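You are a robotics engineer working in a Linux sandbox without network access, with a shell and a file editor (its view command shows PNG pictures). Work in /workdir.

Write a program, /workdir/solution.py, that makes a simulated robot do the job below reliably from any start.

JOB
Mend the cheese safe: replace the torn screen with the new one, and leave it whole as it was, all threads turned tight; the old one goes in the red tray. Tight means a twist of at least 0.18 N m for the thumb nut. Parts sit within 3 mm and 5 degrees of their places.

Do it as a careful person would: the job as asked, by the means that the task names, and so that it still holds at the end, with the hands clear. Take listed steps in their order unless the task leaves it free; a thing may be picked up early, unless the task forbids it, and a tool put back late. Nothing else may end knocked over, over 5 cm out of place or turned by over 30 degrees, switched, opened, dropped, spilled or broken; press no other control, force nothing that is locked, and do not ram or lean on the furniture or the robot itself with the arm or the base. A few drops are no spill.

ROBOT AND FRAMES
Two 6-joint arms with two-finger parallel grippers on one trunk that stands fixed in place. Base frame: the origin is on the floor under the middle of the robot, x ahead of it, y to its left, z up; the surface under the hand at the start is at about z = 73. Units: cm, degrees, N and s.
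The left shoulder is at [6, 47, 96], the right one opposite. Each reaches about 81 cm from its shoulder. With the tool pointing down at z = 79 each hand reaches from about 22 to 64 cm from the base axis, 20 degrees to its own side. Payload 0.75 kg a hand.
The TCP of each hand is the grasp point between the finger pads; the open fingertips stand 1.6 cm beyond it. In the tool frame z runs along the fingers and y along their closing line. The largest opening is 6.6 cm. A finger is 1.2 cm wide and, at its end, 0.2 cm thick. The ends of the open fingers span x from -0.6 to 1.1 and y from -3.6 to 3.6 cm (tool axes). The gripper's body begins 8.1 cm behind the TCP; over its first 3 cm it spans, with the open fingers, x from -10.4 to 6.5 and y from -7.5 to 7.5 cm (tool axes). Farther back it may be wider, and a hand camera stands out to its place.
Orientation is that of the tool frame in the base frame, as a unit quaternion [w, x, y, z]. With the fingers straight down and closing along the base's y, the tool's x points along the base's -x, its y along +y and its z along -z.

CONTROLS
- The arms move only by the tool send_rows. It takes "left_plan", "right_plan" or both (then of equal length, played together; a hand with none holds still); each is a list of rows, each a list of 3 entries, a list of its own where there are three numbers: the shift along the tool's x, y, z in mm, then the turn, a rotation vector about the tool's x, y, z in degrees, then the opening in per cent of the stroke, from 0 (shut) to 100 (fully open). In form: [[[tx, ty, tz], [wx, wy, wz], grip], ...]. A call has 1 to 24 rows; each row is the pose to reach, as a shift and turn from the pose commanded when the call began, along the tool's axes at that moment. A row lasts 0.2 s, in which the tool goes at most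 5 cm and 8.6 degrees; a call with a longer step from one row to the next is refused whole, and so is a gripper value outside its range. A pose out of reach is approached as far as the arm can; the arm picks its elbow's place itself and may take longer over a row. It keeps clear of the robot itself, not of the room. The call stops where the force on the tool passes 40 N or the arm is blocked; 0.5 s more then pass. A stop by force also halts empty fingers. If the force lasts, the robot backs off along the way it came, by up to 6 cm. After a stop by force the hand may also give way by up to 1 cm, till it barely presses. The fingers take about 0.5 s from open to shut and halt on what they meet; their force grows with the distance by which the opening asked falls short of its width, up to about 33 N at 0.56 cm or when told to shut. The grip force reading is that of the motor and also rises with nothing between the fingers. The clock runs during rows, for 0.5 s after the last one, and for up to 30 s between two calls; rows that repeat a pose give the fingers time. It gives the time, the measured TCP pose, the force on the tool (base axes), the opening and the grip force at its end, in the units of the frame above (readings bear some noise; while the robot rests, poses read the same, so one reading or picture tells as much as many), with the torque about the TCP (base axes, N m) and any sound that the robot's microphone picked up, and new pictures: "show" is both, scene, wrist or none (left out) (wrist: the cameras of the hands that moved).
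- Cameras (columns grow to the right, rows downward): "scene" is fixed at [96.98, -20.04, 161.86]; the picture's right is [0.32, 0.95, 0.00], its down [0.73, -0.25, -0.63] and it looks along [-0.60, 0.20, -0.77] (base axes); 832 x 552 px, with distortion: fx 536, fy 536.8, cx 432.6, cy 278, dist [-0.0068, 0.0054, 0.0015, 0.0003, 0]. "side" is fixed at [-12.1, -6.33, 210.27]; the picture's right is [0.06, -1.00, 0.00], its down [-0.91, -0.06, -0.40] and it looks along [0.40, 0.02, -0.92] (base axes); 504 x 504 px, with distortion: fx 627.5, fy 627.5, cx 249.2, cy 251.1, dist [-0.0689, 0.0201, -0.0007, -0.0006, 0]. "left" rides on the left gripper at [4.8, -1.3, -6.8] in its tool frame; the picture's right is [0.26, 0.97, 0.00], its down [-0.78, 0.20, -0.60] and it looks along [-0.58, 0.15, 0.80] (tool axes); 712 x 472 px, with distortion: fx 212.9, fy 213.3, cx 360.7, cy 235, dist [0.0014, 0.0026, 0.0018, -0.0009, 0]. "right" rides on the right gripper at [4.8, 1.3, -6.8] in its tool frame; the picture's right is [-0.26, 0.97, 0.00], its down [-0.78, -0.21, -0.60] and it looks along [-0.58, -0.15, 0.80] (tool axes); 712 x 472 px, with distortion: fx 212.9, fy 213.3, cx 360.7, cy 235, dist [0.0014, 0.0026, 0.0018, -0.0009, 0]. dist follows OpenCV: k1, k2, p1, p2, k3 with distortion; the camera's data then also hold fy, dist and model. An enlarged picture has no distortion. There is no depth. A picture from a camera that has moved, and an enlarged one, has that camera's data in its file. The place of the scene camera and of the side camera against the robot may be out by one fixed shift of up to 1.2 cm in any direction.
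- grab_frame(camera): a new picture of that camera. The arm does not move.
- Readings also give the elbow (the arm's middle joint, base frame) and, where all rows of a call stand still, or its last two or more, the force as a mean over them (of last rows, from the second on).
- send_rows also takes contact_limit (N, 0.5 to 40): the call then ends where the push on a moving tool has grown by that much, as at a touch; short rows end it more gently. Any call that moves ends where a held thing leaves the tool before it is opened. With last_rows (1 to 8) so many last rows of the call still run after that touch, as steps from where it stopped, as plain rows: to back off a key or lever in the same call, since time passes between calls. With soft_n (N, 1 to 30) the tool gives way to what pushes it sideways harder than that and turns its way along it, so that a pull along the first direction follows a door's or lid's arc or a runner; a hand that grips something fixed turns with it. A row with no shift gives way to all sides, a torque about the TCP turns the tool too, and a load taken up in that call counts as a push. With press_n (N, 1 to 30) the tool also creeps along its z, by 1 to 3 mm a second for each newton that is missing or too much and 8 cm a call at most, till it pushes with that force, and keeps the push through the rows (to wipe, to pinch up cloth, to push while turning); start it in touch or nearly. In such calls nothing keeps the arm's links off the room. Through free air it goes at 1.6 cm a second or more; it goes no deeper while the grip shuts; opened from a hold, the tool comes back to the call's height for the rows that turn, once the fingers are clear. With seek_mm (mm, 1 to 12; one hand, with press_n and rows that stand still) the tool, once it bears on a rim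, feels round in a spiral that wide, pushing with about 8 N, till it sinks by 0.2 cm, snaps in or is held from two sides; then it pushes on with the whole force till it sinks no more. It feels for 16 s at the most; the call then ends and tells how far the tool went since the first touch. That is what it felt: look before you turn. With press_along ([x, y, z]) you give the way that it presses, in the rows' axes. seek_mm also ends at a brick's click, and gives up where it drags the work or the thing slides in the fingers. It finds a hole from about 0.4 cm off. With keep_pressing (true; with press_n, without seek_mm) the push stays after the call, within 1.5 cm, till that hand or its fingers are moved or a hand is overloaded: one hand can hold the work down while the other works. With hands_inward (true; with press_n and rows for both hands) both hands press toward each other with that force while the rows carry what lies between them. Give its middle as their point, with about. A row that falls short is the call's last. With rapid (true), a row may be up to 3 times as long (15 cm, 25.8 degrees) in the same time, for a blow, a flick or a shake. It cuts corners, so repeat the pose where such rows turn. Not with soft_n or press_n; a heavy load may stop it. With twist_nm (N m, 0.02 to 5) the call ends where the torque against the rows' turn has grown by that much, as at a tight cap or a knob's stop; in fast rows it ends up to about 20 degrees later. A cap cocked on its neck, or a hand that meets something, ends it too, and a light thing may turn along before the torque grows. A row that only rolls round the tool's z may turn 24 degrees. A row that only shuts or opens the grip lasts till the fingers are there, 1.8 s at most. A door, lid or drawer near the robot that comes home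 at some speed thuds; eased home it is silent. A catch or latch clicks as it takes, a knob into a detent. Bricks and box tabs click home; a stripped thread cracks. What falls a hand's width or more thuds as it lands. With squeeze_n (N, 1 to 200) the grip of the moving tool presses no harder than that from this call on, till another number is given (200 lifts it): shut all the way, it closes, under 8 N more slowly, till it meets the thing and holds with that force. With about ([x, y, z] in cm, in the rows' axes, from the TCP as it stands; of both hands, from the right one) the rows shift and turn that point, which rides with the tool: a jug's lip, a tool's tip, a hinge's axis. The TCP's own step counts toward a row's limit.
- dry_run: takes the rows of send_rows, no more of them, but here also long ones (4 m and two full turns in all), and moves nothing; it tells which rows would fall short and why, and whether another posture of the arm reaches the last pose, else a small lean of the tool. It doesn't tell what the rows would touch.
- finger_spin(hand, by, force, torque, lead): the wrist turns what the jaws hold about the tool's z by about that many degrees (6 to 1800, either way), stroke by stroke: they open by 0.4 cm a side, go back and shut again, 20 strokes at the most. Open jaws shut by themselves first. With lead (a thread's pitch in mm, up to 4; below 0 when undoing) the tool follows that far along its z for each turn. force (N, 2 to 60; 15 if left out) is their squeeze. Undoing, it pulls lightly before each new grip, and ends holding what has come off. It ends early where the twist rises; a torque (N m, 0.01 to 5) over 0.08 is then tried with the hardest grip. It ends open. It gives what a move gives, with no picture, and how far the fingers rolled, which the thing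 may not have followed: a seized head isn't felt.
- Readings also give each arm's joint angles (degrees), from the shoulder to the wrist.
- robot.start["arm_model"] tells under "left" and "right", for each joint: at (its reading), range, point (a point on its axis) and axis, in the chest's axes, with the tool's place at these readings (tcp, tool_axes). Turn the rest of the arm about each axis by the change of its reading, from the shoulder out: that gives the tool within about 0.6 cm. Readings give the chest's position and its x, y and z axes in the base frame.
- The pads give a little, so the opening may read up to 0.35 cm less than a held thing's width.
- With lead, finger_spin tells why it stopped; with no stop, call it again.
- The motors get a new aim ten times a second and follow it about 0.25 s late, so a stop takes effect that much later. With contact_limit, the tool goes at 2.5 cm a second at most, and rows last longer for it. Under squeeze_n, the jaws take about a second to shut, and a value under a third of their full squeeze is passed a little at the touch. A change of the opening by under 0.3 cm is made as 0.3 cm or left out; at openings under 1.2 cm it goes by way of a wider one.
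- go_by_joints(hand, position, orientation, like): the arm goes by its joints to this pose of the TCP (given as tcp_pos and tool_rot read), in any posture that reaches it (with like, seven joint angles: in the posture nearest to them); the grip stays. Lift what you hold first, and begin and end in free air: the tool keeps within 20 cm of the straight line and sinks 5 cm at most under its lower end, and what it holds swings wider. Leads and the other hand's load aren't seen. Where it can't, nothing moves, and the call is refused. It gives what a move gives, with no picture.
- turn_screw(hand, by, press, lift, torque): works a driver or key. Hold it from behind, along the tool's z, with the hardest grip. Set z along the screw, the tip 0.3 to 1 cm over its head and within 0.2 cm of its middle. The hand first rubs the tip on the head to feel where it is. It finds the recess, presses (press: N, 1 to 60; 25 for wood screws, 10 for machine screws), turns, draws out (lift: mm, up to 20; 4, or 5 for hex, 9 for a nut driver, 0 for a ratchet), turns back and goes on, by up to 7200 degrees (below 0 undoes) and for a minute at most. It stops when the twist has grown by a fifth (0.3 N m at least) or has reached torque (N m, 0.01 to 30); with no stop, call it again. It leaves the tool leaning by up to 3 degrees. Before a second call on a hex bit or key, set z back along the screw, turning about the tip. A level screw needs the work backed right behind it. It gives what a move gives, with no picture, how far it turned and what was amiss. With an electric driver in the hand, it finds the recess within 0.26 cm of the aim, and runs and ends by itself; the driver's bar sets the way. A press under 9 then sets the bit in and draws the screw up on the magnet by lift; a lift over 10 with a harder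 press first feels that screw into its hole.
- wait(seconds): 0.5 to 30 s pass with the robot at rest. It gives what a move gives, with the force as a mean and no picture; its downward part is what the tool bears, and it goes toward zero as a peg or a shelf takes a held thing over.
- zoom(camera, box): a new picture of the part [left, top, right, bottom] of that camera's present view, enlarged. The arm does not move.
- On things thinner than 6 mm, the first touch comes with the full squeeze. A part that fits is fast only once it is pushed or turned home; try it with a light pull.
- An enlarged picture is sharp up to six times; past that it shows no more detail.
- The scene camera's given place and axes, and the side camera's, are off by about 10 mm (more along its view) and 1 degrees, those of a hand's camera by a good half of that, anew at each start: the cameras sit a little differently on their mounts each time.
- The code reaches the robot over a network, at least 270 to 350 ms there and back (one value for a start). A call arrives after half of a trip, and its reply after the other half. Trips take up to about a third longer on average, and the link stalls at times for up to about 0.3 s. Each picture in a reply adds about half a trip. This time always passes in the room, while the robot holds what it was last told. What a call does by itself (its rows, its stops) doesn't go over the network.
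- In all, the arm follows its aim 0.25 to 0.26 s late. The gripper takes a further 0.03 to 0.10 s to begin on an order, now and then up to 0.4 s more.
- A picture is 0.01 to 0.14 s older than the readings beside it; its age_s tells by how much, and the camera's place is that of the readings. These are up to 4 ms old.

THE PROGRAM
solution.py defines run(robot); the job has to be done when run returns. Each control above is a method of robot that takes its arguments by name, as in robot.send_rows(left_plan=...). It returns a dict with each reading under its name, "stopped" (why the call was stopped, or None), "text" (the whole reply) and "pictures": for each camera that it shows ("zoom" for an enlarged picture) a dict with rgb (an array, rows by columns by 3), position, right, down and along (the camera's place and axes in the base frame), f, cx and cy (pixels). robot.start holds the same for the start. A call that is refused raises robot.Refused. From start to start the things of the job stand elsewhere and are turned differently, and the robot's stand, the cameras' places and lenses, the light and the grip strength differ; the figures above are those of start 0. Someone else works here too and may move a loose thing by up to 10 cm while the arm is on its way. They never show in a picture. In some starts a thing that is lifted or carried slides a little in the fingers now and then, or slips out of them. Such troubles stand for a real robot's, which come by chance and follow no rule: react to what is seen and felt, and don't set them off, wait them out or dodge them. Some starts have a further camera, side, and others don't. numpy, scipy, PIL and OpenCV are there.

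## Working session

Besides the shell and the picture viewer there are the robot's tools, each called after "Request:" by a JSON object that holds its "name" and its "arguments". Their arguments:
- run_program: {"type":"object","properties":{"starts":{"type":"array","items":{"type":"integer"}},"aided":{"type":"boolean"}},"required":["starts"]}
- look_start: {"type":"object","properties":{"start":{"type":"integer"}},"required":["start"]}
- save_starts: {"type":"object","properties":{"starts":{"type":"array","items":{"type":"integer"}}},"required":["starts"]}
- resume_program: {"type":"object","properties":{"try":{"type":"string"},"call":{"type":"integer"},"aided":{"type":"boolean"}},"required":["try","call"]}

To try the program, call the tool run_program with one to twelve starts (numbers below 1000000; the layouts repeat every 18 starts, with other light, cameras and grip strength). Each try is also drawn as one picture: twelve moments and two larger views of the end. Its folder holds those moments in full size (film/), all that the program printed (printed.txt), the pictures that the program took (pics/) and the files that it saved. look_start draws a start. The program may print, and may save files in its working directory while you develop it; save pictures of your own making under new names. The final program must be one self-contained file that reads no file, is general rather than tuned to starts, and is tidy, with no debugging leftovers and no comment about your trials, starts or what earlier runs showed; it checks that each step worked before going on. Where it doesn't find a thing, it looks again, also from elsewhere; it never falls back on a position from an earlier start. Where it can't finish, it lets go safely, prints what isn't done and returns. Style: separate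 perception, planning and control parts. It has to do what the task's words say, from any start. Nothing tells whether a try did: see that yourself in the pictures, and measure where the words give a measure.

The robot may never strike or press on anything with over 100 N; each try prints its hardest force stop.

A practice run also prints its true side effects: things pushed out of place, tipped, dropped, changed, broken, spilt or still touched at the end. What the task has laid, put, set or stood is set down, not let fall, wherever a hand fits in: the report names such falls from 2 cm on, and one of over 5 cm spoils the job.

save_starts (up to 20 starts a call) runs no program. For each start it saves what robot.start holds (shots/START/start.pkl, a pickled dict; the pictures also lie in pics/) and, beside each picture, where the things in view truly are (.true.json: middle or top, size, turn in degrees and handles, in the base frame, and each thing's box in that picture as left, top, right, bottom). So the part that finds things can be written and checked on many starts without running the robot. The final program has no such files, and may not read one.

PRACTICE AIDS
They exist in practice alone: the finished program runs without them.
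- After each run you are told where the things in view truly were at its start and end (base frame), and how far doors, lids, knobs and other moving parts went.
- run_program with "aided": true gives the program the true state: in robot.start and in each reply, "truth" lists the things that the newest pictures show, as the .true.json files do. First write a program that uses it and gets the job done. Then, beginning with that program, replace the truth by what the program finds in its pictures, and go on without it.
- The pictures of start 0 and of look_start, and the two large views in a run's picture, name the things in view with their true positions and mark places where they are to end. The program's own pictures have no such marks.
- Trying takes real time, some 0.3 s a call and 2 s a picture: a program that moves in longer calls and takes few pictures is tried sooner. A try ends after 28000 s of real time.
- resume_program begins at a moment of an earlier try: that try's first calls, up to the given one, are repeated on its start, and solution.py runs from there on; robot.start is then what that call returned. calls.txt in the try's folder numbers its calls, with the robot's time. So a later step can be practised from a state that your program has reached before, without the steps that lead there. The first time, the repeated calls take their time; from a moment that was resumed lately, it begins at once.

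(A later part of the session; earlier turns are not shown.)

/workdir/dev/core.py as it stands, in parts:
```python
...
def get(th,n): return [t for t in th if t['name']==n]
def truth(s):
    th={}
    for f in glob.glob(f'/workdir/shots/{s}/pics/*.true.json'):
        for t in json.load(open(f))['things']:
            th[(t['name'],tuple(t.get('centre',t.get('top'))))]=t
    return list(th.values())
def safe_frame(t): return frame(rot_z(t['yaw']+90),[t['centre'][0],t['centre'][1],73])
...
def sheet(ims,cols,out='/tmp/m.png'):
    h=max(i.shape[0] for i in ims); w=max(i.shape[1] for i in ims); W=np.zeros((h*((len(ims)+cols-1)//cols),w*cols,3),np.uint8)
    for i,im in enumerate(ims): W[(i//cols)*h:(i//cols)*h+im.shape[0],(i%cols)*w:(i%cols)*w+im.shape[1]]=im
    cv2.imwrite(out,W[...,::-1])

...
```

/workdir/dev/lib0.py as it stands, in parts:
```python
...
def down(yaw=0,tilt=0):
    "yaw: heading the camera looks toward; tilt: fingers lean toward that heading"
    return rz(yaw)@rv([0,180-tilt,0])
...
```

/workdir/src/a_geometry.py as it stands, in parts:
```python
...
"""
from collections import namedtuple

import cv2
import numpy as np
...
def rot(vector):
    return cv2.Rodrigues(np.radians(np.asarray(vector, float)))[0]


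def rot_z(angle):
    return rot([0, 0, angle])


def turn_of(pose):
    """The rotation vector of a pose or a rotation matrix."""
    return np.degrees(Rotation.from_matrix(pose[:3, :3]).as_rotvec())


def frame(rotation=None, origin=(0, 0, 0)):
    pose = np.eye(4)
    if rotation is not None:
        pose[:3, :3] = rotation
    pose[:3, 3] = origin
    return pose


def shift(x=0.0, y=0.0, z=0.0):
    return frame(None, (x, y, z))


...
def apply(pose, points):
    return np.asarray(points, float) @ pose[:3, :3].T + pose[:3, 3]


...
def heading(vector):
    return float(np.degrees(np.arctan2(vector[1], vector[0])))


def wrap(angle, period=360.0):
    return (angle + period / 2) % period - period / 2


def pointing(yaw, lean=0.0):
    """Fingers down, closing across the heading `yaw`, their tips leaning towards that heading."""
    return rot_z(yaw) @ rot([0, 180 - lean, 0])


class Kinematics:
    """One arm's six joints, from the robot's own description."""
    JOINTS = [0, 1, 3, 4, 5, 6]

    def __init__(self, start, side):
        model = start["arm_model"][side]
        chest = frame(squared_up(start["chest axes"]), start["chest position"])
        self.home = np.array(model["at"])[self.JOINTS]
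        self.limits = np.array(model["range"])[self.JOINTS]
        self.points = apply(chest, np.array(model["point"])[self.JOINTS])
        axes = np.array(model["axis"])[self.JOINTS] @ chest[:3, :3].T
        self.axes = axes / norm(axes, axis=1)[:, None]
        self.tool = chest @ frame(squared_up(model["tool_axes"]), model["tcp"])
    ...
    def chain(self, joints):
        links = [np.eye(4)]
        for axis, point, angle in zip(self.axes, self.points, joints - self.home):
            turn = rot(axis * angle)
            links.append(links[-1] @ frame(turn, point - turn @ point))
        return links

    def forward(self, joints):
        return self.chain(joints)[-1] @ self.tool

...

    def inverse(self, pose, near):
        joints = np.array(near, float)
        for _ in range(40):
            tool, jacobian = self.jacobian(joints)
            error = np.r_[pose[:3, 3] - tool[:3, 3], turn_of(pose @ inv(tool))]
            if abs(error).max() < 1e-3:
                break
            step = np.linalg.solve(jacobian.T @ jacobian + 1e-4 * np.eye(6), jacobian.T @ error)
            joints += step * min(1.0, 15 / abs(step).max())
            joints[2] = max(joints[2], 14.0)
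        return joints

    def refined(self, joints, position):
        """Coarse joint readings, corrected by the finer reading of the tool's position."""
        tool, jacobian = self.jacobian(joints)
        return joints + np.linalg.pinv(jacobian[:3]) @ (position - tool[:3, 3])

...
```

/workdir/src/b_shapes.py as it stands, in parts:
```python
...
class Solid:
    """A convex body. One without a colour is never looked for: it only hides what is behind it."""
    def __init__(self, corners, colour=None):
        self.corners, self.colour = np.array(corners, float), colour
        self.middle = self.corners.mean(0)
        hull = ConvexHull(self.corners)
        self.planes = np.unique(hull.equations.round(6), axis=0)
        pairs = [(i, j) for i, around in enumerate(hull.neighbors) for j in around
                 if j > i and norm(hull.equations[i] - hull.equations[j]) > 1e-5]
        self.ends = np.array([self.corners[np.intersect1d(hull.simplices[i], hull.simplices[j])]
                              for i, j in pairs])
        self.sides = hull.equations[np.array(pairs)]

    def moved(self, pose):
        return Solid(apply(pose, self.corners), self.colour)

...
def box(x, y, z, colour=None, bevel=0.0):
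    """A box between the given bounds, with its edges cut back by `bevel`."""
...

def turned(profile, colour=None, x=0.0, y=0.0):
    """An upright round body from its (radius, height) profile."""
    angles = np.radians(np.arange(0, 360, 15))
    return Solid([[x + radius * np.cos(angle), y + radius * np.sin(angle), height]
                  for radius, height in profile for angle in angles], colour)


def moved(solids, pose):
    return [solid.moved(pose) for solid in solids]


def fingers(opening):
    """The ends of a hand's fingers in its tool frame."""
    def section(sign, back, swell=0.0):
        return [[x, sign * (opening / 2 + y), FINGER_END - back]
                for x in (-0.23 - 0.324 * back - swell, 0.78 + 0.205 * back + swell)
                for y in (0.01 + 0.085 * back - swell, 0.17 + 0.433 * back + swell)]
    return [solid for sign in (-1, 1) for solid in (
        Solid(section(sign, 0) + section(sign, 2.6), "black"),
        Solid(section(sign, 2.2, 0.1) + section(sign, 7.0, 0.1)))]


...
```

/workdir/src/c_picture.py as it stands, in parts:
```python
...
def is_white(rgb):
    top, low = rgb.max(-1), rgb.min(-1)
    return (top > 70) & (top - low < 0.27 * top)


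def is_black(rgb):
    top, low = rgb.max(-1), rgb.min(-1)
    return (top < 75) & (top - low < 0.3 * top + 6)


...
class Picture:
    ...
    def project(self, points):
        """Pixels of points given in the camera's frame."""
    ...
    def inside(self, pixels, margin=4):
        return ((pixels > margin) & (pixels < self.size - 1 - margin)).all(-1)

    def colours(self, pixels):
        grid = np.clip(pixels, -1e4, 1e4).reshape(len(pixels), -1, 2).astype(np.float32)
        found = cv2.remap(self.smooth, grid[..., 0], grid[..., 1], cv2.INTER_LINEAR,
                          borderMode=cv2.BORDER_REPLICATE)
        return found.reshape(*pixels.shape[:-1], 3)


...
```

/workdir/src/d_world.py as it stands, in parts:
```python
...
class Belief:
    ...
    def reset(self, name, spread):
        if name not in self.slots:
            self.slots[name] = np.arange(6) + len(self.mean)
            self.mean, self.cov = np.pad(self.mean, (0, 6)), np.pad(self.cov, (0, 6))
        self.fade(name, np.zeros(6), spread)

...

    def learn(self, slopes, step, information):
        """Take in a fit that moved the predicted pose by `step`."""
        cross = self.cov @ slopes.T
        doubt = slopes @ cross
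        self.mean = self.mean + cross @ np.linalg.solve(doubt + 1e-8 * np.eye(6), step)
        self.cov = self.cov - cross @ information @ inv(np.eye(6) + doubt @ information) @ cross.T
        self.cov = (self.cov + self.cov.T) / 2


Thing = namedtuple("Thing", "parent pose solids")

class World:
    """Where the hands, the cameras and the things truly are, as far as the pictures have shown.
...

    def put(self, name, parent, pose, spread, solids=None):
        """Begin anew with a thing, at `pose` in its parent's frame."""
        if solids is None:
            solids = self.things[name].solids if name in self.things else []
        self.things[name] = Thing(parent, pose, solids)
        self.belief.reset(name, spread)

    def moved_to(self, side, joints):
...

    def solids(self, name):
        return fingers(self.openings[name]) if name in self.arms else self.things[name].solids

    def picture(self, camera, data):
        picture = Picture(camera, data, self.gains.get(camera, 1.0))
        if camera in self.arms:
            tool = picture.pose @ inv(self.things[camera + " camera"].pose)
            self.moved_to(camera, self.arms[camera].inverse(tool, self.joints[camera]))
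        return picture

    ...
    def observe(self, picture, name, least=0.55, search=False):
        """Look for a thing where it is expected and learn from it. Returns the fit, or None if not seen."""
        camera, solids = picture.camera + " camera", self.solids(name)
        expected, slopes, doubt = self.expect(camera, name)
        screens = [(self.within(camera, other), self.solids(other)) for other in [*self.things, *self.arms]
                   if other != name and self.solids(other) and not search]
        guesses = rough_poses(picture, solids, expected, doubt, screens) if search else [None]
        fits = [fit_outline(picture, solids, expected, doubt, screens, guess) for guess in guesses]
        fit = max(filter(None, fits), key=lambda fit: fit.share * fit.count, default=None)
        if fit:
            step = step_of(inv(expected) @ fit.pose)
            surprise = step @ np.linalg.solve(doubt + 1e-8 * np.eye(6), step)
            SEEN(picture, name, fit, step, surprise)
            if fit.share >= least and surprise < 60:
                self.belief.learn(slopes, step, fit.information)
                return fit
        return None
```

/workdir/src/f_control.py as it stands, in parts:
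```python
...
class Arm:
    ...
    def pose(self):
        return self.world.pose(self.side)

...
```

View /tmp/m.png

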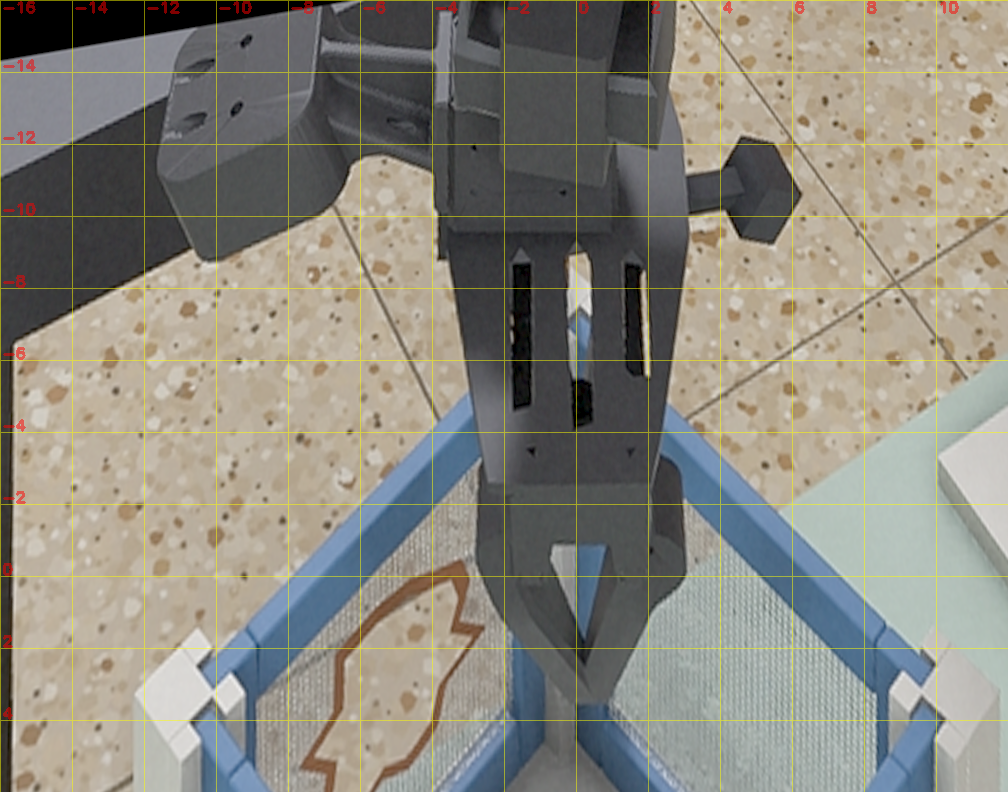

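```bash
cd /workdir; python - <<'E'
s=open('src/a_geometry.py').read()
s=s.replace('''def pointing(''','''def angle_about(axis, a, b):
    """The turn about an axis that takes one vector towards another."""
    return np.degrees(np.arctan2(axis @ np.cross(a, b), a @ b - (a @ axis) * (b @ axis)))


def levelled(pose):
    """The upright pose with the same place and heading."""
    return frame(rot_z(heading(pose[:3, 0])), pose[:3, 3])


def pointing(''')
a=s.index('    def inverse'); b=s.index('    def refined')
s=s[:a]+'''    def posture(self, pose):
        """The joint angles for a pose, with the elbow up and the wrist bent down."""
        axes, wrist = self.axes, apply(pose, self.wrist) - self.shoulder
        upper, lower = self.points[2] - self.shoulder, self.points[4] - self.points[2]
        bend = (wrist @ wrist - upper @ upper - lower @ lower) / (2 * norm(upper) * norm(lower))
        turns = np.zeros(6)
        turns[0] = angle_about(axes[0], upper + lower, wrist)
        turns[2] = np.degrees(np.arccos(np.clip(bend, -1, 0.998))) - angle_about(axes[2], upper, lower)
        turns[1] = angle_about(axes[1], upper + rot(axes[2] * turns[2]) @ lower, rot(-axes[0] * turns[0]) @ wrist)
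        rest = (inv(self.chain(self.home + turns)[-1]) @ pose @ inv(self.tool))[:3, :3]
        along = rest @ axes[5]
        turns[4] = np.degrees(np.arccos(np.clip(axes[3] @ along, -1, 1))) - angle_about(axes[4], axes[3], axes[5])
        turns[3] = angle_about(axes[3], rot(axes[4] * turns[4]) @ axes[5], along)
        turns[5] = turn_of(rot(-axes[4] * turns[4]) @ rot(-axes[3] * turns[3]) @ rest) @ axes[5]
        return wrap(self.home + turns)

    def inverse(self, pose):
        """The posture, made exact."""
        joints = self.posture(pose)
        tool, jacobian = self.jacobian(joints)
        error = np.r_[pose[:3, 3] - tool[:3, 3], turn_of(pose @ inv(tool))]
        return joints + np.clip(np.linalg.solve(jacobian, error), -0.5, 0.5)

'''+s[b:]
s+='''    def sag(self, joints):
        """How far the soft joints give under the arm's own weight."""
        tool, jacobian = self.jacobian(joints)
        weight = tool[:3, :3] @ [-1.5, 0, -12]
        levers = -np.degrees(jacobian[2]) - np.cross(jacobian[3:].T, weight)[:, 2]
        return self.GIVE * levers


'''
s=s.replace("\n\n\n    def sag","\n\n    def sag")
s=s.replace("    JOINTS = [0, 1, 3, 4, 5, 6]\n","    JOINTS = [0, 1, 3, 4, 5, 6]\n    GIVE = np.array([0, 0.023, 0.019, 0.05, 0.04, 0.5])\n")
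open('src/a_geometry.py','w').write(s)

s=open('src/b_shapes.py').read()
s=s[:s.index('def fingers')]
s=s.replace('''        self.sides = hull.equations[np.array(pairs)]
''','''        self.sides = hull.equations[np.array(pairs)]
        self.wire = np.vstack([np.linspace(a, b, min(int(norm(b - a) / 1.2) + 2, 16)) for a, b in self.ends])
''')
s=s.replace('''def turned(profile, colour=None, x=0.0, y=0.0):
    """An upright round body from its (radius, height) profile."""
    angles = np.radians(np.arange(0, 360, 15))
    return Solid([[x + radius * np.cos(angle), y + radius * np.sin(angle), height]
                  for radius, height in profile for angle in angles], colour)
''','''def turned(profile, colour=None, half=0.0):
    """An upright round body from its (radius, height) profile; with `half`, a square one with round corners."""
    angles = np.radians(np.arange(7.5, 360, 15))
    around = np.c_[np.cos(angles), np.sin(angles)]
    return Solid([[*(radius * way + half * np.sign(way)), height] for radius, height in profile for way in around],
                 colour)
''')
s+='''def span(half):
    return -half, half


def marks(colour, weight, points):
    """Places where a thing shows a colour or, with a negative weight, does not."""
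    return [(*point, colour, weight / len(points)) for point in points]


def ring(half, height, count=4):
    return [apply(frame(rot_z(turn)), (half, along, height)) for turn in (0, 90, 180, 270)
            for along in np.linspace(-half, half, count, endpoint=False)]


def finger_section(side, opening, back, swell=0.0):
    return [[x, side * (opening / 2 + y), FINGER_END - back]
            for x in (-0.23 - 0.324 * back - swell, 0.78 + 0.205 * back + swell)
            for y in (0.01 + 0.085 * back - swell, 0.17 + 0.433 * back + swell)]


@lru_cache(maxsize=None)
def hand(opening):
    """A hand in its tool frame."""
    def finger(side, tip, root, swell=0.0, colour=None):
        return Solid(finger_section(side, opening, tip, swell) + finger_section(side, opening, root, swell), colour)

    seen = [part for side in (-1, 1) for part in (finger(side, 0, 2.6, colour="black"), finger(side, 2.2, 7, 0.1))]
    bulk = [part for side in (-1, 1) for part in (finger(side, 0, 4), finger(side, 4, 9.7, 0.4))]
    return Shape(seen, bulk + HAND_BODY, [])


# What a thing looks like, what must not be hit, and the colours by which it is found.
Shape = namedtuple("Shape", "solids bulk marks")
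NOTHING = Shape([], [], [])

TABLE_HEIGHT = 73.0
ROBOT_BEAM = box((-15, 17), span(60), (60, 90))
FINGER_END, WIDEST = 1.62, 6.6
HAND_BODY = [Solid([[x, y, z] for x, z in ((3, -9), (3, -7.4), (5.6, -6.1), (6.6, -7.6), (6.2, -9))
                    for y in span(2.6)]),
             box((-4, 3.5), span(7.5), (-15, -8.1)), box((-11.8, -4), span(2.8), (-15, -8.1)),
             box(span(3.5), span(3.5), (-24, -15))]

# A nut's, the roof's and a screen's frames have their origin in the middle of the underside.
NUT_WIDTH, NUT_MIDDLE, PITCH, THREAD = 2.6, 1.1, 0.1, 0.6
NUT = Shape([turned([(1.2, 0.55), (1.27, 0.62), (1.27, 1.53), (1.2, 1.6)], "brass"),
             turned([(0.68, 0), (0.68, 0.6)], "brass")],
            [box(span(1.2), span(1.2), (0, 1.6))],
            marks("brass", 1, [(0, 0, 1.2), *ring(0.5, 1.2, 1)]) + marks("brass", -1, ring(2.8, 1.2, 2)))

KNOB_WIDTH, KNOB_GRIP = 2.7, 3.4
ROOF = Shape([box(span(9.6), span(9.6), (0, 1), "white"),
              turned([(1.1, 2.2), (1.35, 2.45), (1.35, 3.7), (1.1, 4.0)], "blue"), turned([(1.1, 1), (0.9, 2.3)])],
             [box(span(9.6), span(9.6), (0, 1)), box(span(1.25), span(1.25), (1, 4))],
             marks("blue", 0.5, [(0, 0, 3)]) + marks("pale", 0.5, ring(5, 1) + ring(8.4, 1))
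             + marks("pale", -0.3, ring(11, 1)) + marks("blue", -0.6, ring(5, 1)))

SCREEN_THICK, SCREEN_HALF, SCREEN_TALL = 0.68, 6.84, 12.9
SCREEN = Shape([*(box(span(0.34), span(SCREEN_HALF), z, "blue", 0.08) for z in ((0, 1.5), (11.4, 12.9))),
                *(box(span(0.34), y, (0, 12.9), "blue", 0.08) for y in ((-6.84, -5.34), (5.34, 6.84))),
                box(span(0.02), span(5.4), (1.4, 11.5))],
               [box(span(0.34), span(SCREEN_HALF), (0, SCREEN_TALL))], [])

# The other frames have their origin on the table, under the thing's middle.
HOLDER_SLOT = shift(z=1.0)
HOLDER = Shape([box(span(4), span(8.5), (0, 3), "wood", 0.1)], [box(span(4), span(8.5), (0, 3))], [])
FULL_HOLDER = Shape(HOLDER.solids + moved(SCREEN.solids, HOLDER_SLOT), HOLDER.bulk + moved(SCREEN.bulk, HOLDER_SLOT),
                    marks("blue", 0.35, [(0, y, 13.2) for y in range(-6, 7, 2)])
                    + marks("blue", 0.35, [(0, y, z) for y in span(6.1) for z in (5, 8, 11)])
                    + marks("blue", -0.4, [(0, y, z) for y in (-9, 0, 9) for z in (8, 16)])
                    + marks("wood", 0.3, [(x, y, 3) for x in span(2.5) for y in (-7.5, -3, 3, 7.5)]))

TRAY_FLOOR, TRAY_INSIDE = 0.4, 8.7
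TRAY = Shape([turned([(1.3, 0), (1.7, 2.5)], "red", 7.3)], [box(span(9), span(9), (0, 2.5))],
             marks("red", 1, ring(3, 1) + ring(7.6, 1)) + marks("red", -1, ring(10.8, 1)))

POST_TOP, ROOF_TOP, STUD_TOP = 15.2, 16.2, 17.6
ROOF_SEAT = shift(z=POST_TOP)
STUDS = [shift(-7.75, 7.75, ROOF_TOP), shift(7.75, -7.75, ROOF_TOP)]
SLOTS = [frame(rot_z(turn)) @ shift(-7.4, 0, 2.2) for turn in (0, 90, 180, 270)]
STUD = Shape([turned([(0.25, 0), (0.25, STUD_TOP - ROOF_TOP)], "brass")], [], [])
POST = [box((6.9, 8.5), (6.9, 8.5), (2.2, POST_TOP), "white"), box((6.35, 7), (6.35, 7), (2.2, POST_TOP)),
        box((7.8, 8.5), (6.35, 8.5), (2.2, POST_TOP), "white"), box((6.35, 8.5), (7.8, 8.5), (2.2, POST_TOP), "white")]
BARE_STUD = turned([(0.25, -1), (0.25, STUD_TOP - ROOF_TOP)], "brass")
SAFE_BULK = [box(span(8.8), span(8.8), (0, POST_TOP)),
             *(box(span(0.3), span(0.3), (-1, 1.4)).moved(stud) for stud in STUDS)]
ROOF_MARKS = [(x, y, z + POST_TOP, *rest) for x, y, z, *rest in ROOF.marks]
ROOFED_SAFE = Shape(moved(ROOF.solids, ROOF_SEAT) + SAFE_BULK[:1], moved(ROOF.bulk, ROOF_SEAT) + SAFE_BULK, ROOF_MARKS)
SHUT_SAFE = Shape(ROOFED_SAFE.solids + [part.moved(stud) for stud in STUDS for part in NUT.solids],
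                  ROOFED_SAFE.bulk + [part.moved(stud) for stud in STUDS for part in NUT.bulk],
                  ROOF_MARKS + marks("brass", 0.6, [apply(stud, (0, 0, 1.2)) for stud in STUDS]))


@lru_cache(maxsize=None)
def open_safe(empty=None):
    """The safe without its roof, and without the screen of one slot."""
    slots = [slot for index, slot in enumerate(SLOTS) if index != empty]
    solids = [part.moved(slot) for slot in slots for part in SCREEN.solids]
    solids += [part.moved(frame(rot_z(turn))) for turn in (0, 90, 180, 270) for part in POST]
    solids += [BARE_STUD.moved(stud) for stud in STUDS] + [box(span(8.8), span(8.8), (0, 2.2))]
    bars = [apply(slot, (0, y, 12.2)) for slot in slots for y in (-5, -2, 2, 5)]
    return Shape(solids, SAFE_BULK, marks("blue", 1, bars) + marks("blue", -0.5, ring(11, 14.4) + ring(4, 14.4)))


'''
open('src/b_shapes.py','w').write(s)
s=open('src/a_geometry.py').read().replace("from collections import namedtuple\n","from collections import namedtuple\nfrom functools import lru_cache\n"); open('src/a_geometry.py','w').write(s)
E
cat > src/e_search.py <<'E'
# ======================================================================== perception: searching the table

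GRID = np.stack(np.meshgrid(np.arange(0.0, 101), np.arange(-85.0, 86), indexing="ij"), -1)


def seen_from_above(picture, camera, height):
    """A picture's colours over the grid at some height; black where it shows nothing."""
    points = apply(inv(camera), np.dstack([GRID, np.full(GRID.shape[:2], height)]))
    pixels = picture.project(points)
    return picture.colours(pixels) * (picture.inside(pixels, 1) & (points[..., 2] > 2))[..., None]


def tint(rgb):
    return (rgb + 3) / (rgb.sum(-1, keepdims=True) + 9)


class Survey:
    """A picture laid over the table, for finding things by their colours and for finding free room."""

    def __init__(self, world, picture):
        self.picture, self.camera = picture, world.pose(picture.camera + " camera")
        self.height = world.pose("table")[2, 3]
        middle = seen_from_above(picture, self.camera, self.height)[40:80, 45:125].reshape(-1, 3)
        middle = middle[~is_black(middle)]
        self.table = np.median(middle, 0) if len(middle) > 200 else np.zeros(3)

    def is_table(self, rgb):
        shade = rgb.sum(-1) / (self.table.sum() + 1)
        return (norm(tint(rgb) - tint(self.table), axis=-1) < 0.022) & (shade > 0.45) & (shade < 1.6)

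    def mask(self, colour, height):
        rgb = seen_from_above(self.picture, self.camera, self.height + height)
        if colour == "pale":
            return np.float32(is_white(rgb) & ~self.is_table(rgb))
        return np.float32(self.is_table(rgb) if colour == "table" else COLOURS[colour](rgb))

    def best_place(self, shape, allowed):
        """The score and the pose on the table at which a thing's marks fit best."""
        masks = {key: self.mask(*key) for key in {(colour, z) for _, _, z, colour, _ in shape.marks}}
        masks = {key: np.pad(cv2.GaussianBlur(mask, (0, 0), 0.6), 16) for key, mask in masks.items()}
        found = []
        for yaw in range(-90, 90, 5):
            score = np.zeros(GRID.shape[:2], np.float32)
            for x, y, z, colour, weight in shape.marks:
                row, column = np.round(rot_z(yaw)[:2, :2] @ (x, y) + 16).astype(int)
                score += weight * masks[colour, z][row:row + len(score), column:column + score.shape[1]]
            cell = np.unravel_index(np.argmax(score * allowed), score.shape)
            found.append((float(score[cell]), frame(rot_z(yaw), (*GRID[cell], 0))))
        return max(found, key=lambda place: place[0])


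def likely_places(surveys, shape, allowed):
    """Where the pictures show a thing, the place with the most support first."""
    found = [survey.best_place(shape, allowed) for survey in surveys]
    found = [(score, pose) for score, pose in found if score > 0.4 * sum(max(mark[4], 0) for mark in shape.marks)]

    def support(place):
        return place[0] + sum(score for score, pose in found if norm(pose[:2, 3] - place[1][:2, 3]) < 5)

    return [pose for _, pose in sorted(found, key=support, reverse=True)]


def bare_table(surveys):
    """For each cell of the grid, how far it is from the nearest one not seen to be bare table."""
    bare = np.uint8(np.max([survey.mask("table", 0) for survey in surveys], 0))
    bare = cv2.morphologyEx(bare, cv2.MORPH_CLOSE, np.ones((2, 2), np.uint8))
    return cv2.distanceTransform(np.pad(bare, 1), cv2.DIST_L2, 5)[1:-1, 1:-1]


E
python - <<'E'
s=open('/workdir/src/d_world.py').read()
s=s.replace('"parent pose solids"','"parent pose shape"')
s=s.replace('''    def put(self, name, parent, pose, spread, solids=None):
        """Begin anew with a thing, at `pose` in its parent's frame."""
        if solids is None:
            solids = self.things[name].solids if name in self.things else []
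        self.things[name] = Thing(parent, pose, solids)
        self.belief.reset(name, spread)
''','''    def put(self, name, parent, pose, spread, shape=None):
        """Begin anew with a thing, at `pose` in its parent's frame."""
        self.things[name] = Thing(parent, pose, shape or (self.shape(name) if name in self.things else NOTHING))
        self.belief.reset(name, spread)

    def reshape(self, name, shape):
        self.things[name] = self.things[name]._replace(shape=shape)
''')
s=s.replace('''    def solids(self, name):
        return fingers(self.openings[name]) if name in self.arms else self.things[name].solids
''','''    def shape(self, name):
        return hand(round(self.openings[name], 2)) if name in self.arms else self.things[name].shape
''')
s=s.replace('self.solids(name)','self.shape(name).solids').replace('self.solids(other)','self.shape(other).solids')
s=s.replace("self.arms[camera].inverse(tool, self.joints[camera])","self.arms[camera].inverse(tool)")
s=s.replace('''    def learn(self''','''    def measure(self, slopes, miss, noise):
        """Take in a measurement that missed its prediction by `miss`."""
        doubt = slopes @ self.cov @ slopes.T
        self.learn(slopes, doubt @ np.linalg.solve(doubt + np.diag(noise ** 2), miss), np.diag(noise ** -2))

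    def learn(self''')
open('/workdir/src/d_world.py','w').write(s)
E
git init -q . 2>/dev/null; mv src/f_control.py dev/old_control.py
cat > dev/t17.py <<'E'
from core import *
import time
st=pickle.load(open('/workdir/shots/0/start.pkl','rb'))
for h in('left','right'):
    K=Kinematics(st,h); rg=np.random.default_rng(0); e=[]
    for _ in range(200):
        q=rg.uniform([-80,-30,20,-100,12,-170],[80,60,130,100,110,170]); T=K.forward(q)
        if (apply(T,K.wrist)-K.shoulder)@rot(K.axes[0]*q[0])@[1,0,0]>5: e.append([abs(K.posture(T)-q).max(),abs(K.inverse(T)-q).max()])
    print(np.max(e,0),len(e),K.sag(K.home))
ims=[]
for s in range(18):
    st=pickle.load(open(f'/workdir/shots/{s}/start.pkl','rb')); th=truth(s); W=World(st); t0=time.time()
    sv=[Survey(W,W.picture(c,d)) for c,d in st['pictures'].items()]
    S=safe_frame(get(th,'cheese safe')[0]); N=safe_frame((get(th,'new screen')+get(th,'screen holder'))[0]); t=get(th,'scrap tray')[0]; T=frame(rot_z(t['yaw']),t['top'])
    ok=(GRID[...,0]>20)&(GRID[...,0]<85)&(abs(GRID[...,1])<62); far=ok&(norm(GRID-S[:2,3],axis=-1)>13); line=f'{s:2d}'
    for sh,P,al,per in((SHUT_SAFE,S,ok,180),(FULL_HOLDER,N,far,180),(TRAY,T,far,90)):
        line+=' ||'
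        for v in sv:
            sc,p=v.best_place(sh,al); line+=f' {v.picture.camera[:2]}{sc:.2f}/{norm(p[:2,3]-P[:2,3]):.0f}/{abs(wrap(heading(p[:,0])-heading(P[:,0]),per)):.0f}'
    print(line,f'{time.time()-t0:.1f}s')
    b=bare_table(sv); ims.append(cv2.resize(cv2.applyColorMap(np.uint8(np.clip(b*18+60*(b>0),0,255)),cv2.COLORMAP_VIRIDIS)[::-1,::-1,::-1],None,fx=1.5,fy=1.5))
sheet(ims,6)
E
cd dev; python t17.py
```

```text
[0.07 0.  ] 198 [ 0.    0.98  0.59  0.04  0.04 -0.01]
[0.35 0.01] 198 [-0.    1.15  0.58  0.06  0.03 -0.01]
 0 || sc1.31/1/4 ri0.88/59/1 le0.84/1/1 si1.34/1/1 || sc0.66/0/4 ri0.29/45/89 le0.59/2/4 si0.38/1/1 || sc0.95/2/2 ri0.70/4/12 le0.60/9/12 si0.83/2/3 0.5s
 1 || sc1.46/2/2 ri0.65/67/27 le0.95/1/2 si1.36/0/2 || sc0.55/3/1 ri0.30/99/86 le0.55/3/1 si0.51/1/1 || sc0.98/2/3 ri0.98/3/3 le0.51/6/13 si0.79/2/3 0.6s
 2 || sc1.40/4/2 ri0.68/1/3 le0.71/63/37 si1.41/3/2 || sc0.52/3/3 ri0.30/93/82 le0.43/2/3 si0.75/4/2 || sc0.53/8/8 ri0.97/2/2 le0.72/5/43 si0.97/3/2 0.5s
 3 || sc1.45/1/1 ri0.65/49/19 le0.84/12/9 si1.40/3/4 || sc0.77/0/3 ri0.30/51/82 le0.51/1/2 si0.60/2/3 || sc1.00/0/1 ri0.98/2/1 le0.35/7/26 si0.82/4/1 0.5s
 4 || sc1.02/19/56 ri0.74/4/6 le1.13/2/6 si1.40/1/1 || sc0.68/1/2 ri0.30/74/2 le0.47/2/8 si0.51/1/2 || sc0.44/8/21 ri0.94/5/1 le0.69/4/6 si0.99/2/1 0.5s
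 5 || sc1.15/4/4 ri0.83/57/76 le1.06/1/6 si1.41/1/1 || sc0.48/5/3 ri0.30/50/68 le0.68/3/3 si0.37/0/3 || sc0.97/2/2 ri0.93/4/7 le0.39/8/3 si0.99/1/2 0.5s
 6 || sc1.42/1/1 ri0.74/2/14 le0.86/53/16 si1.41/2/1 || sc0.64/1/5 ri0.30/90/85 le0.65/3/5 si0.48/6/0 || sc0.96/2/6 ri0.93/1/9 le0.07/8/4 si0.97/2/6 0.6s
 7 || sc1.40/2/1 ri0.66/15/74 le0.67/42/16 si1.43/1/1 || sc0.44/3/6 ri0.30/55/34 le0.40/3/9 si0.65/1/1 || sc0.22/11/23 ri0.97/4/3 le0.65/8/3 si0.98/1/3 0.5s
 8 || sc1.39/4/0 ri1.25/1/0 le1.23/2/5 si1.33/1/0 || sc0.60/4/5 ri0.36/18/5 le0.43/3/5 si0.62/1/0 || sc0.78/2/3 ri0.98/1/8 le0.25/7/17 si0.29/9/32 0.6s
 9 || sc1.34/1/0 ri0.70/1/45 le1.10/1/0 si1.40/2/0 || sc0.58/1/0 ri0.30/90/85 le0.36/3/10 si0.70/1/0 || sc0.99/1/0 ri0.95/0/0 le0.85/5/5 si0.96/3/0 0.5s
10 || sc1.47/4/0 ri0.85/53/25 le1.32/1/90 si1.40/2/0 || sc0.59/4/12 ri0.37/11/68 le0.57/2/2 si0.62/1/3 || sc0.98/3/3 ri0.93/5/7 le0.49/6/23 si0.97/1/3 0.6s
11 || sc1.36/2/1 ri0.79/3/6 le0.82/1/79 si1.39/1/1 || sc0.36/1/0 ri0.41/10/25 le0.51/2/5 si0.40/1/0 || sc0.96/1/1 ri0.95/3/4 le0.85/4/1 si0.73/8/11 0.6s
12 || sc1.42/1/0 ri0.74/1/0 le1.02/1/80 si1.47/2/0 || sc0.52/3/0 ri0.30/89/55 le0.51/1/5 si0.65/3/5 || sc0.98/1/1 ri0.47/10/6 le0.39/8/4 si0.98/1/1 0.6s
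13 || sc1.32/6/3 ri0.67/9/82 le0.77/41/43 si1.43/2/3 || sc0.76/8/3 ri0.30/54/68 le0.41/2/7 si0.46/1/7 || sc0.60/5/3 ri0.94/3/3 le0.66/3/12 si0.27/12/13 0.5s
14 || sc1.40/3/1 ri0.90/40/9 le0.84/2/1 si1.27/2/1 || sc0.41/2/7 ri0.30/76/37 le0.62/2/3 si0.34/9/53 || sc0.96/2/3 ri0.77/5/3 le0.02/57/43 si0.96/1/3 0.5s
15 || sc1.44/3/2 ri0.78/0/3 le0.68/13/7 si1.34/1/3 || sc0.44/5/6 ri0.30/90/14 le0.45/2/4 si0.44/0/6 || sc0.97/3/0 ri0.98/1/0 le0.57/7/0 si0.70/4/0 0.5s
16 || sc1.33/3/6 ri0.70/1/1 le1.06/1/1 si1.34/1/6 || sc0.48/2/0 ri0.30/103/65 le0.51/2/5 si0.40/2/5 || sc0.98/1/1 ri0.91/0/1 le0.92/1/1 si0.94/0/1 0.5s
17 || sc1.37/4/4 ri0.89/13/41 le0.99/1/1 si1.34/1/1 || sc0.57/3/7 ri0.28/31/12 le0.36/1/3 si0.40/2/7 || sc0.98/4/3 ri0.59/1/3 le0.31/8/2 si0.98/2/2 0.6s
```

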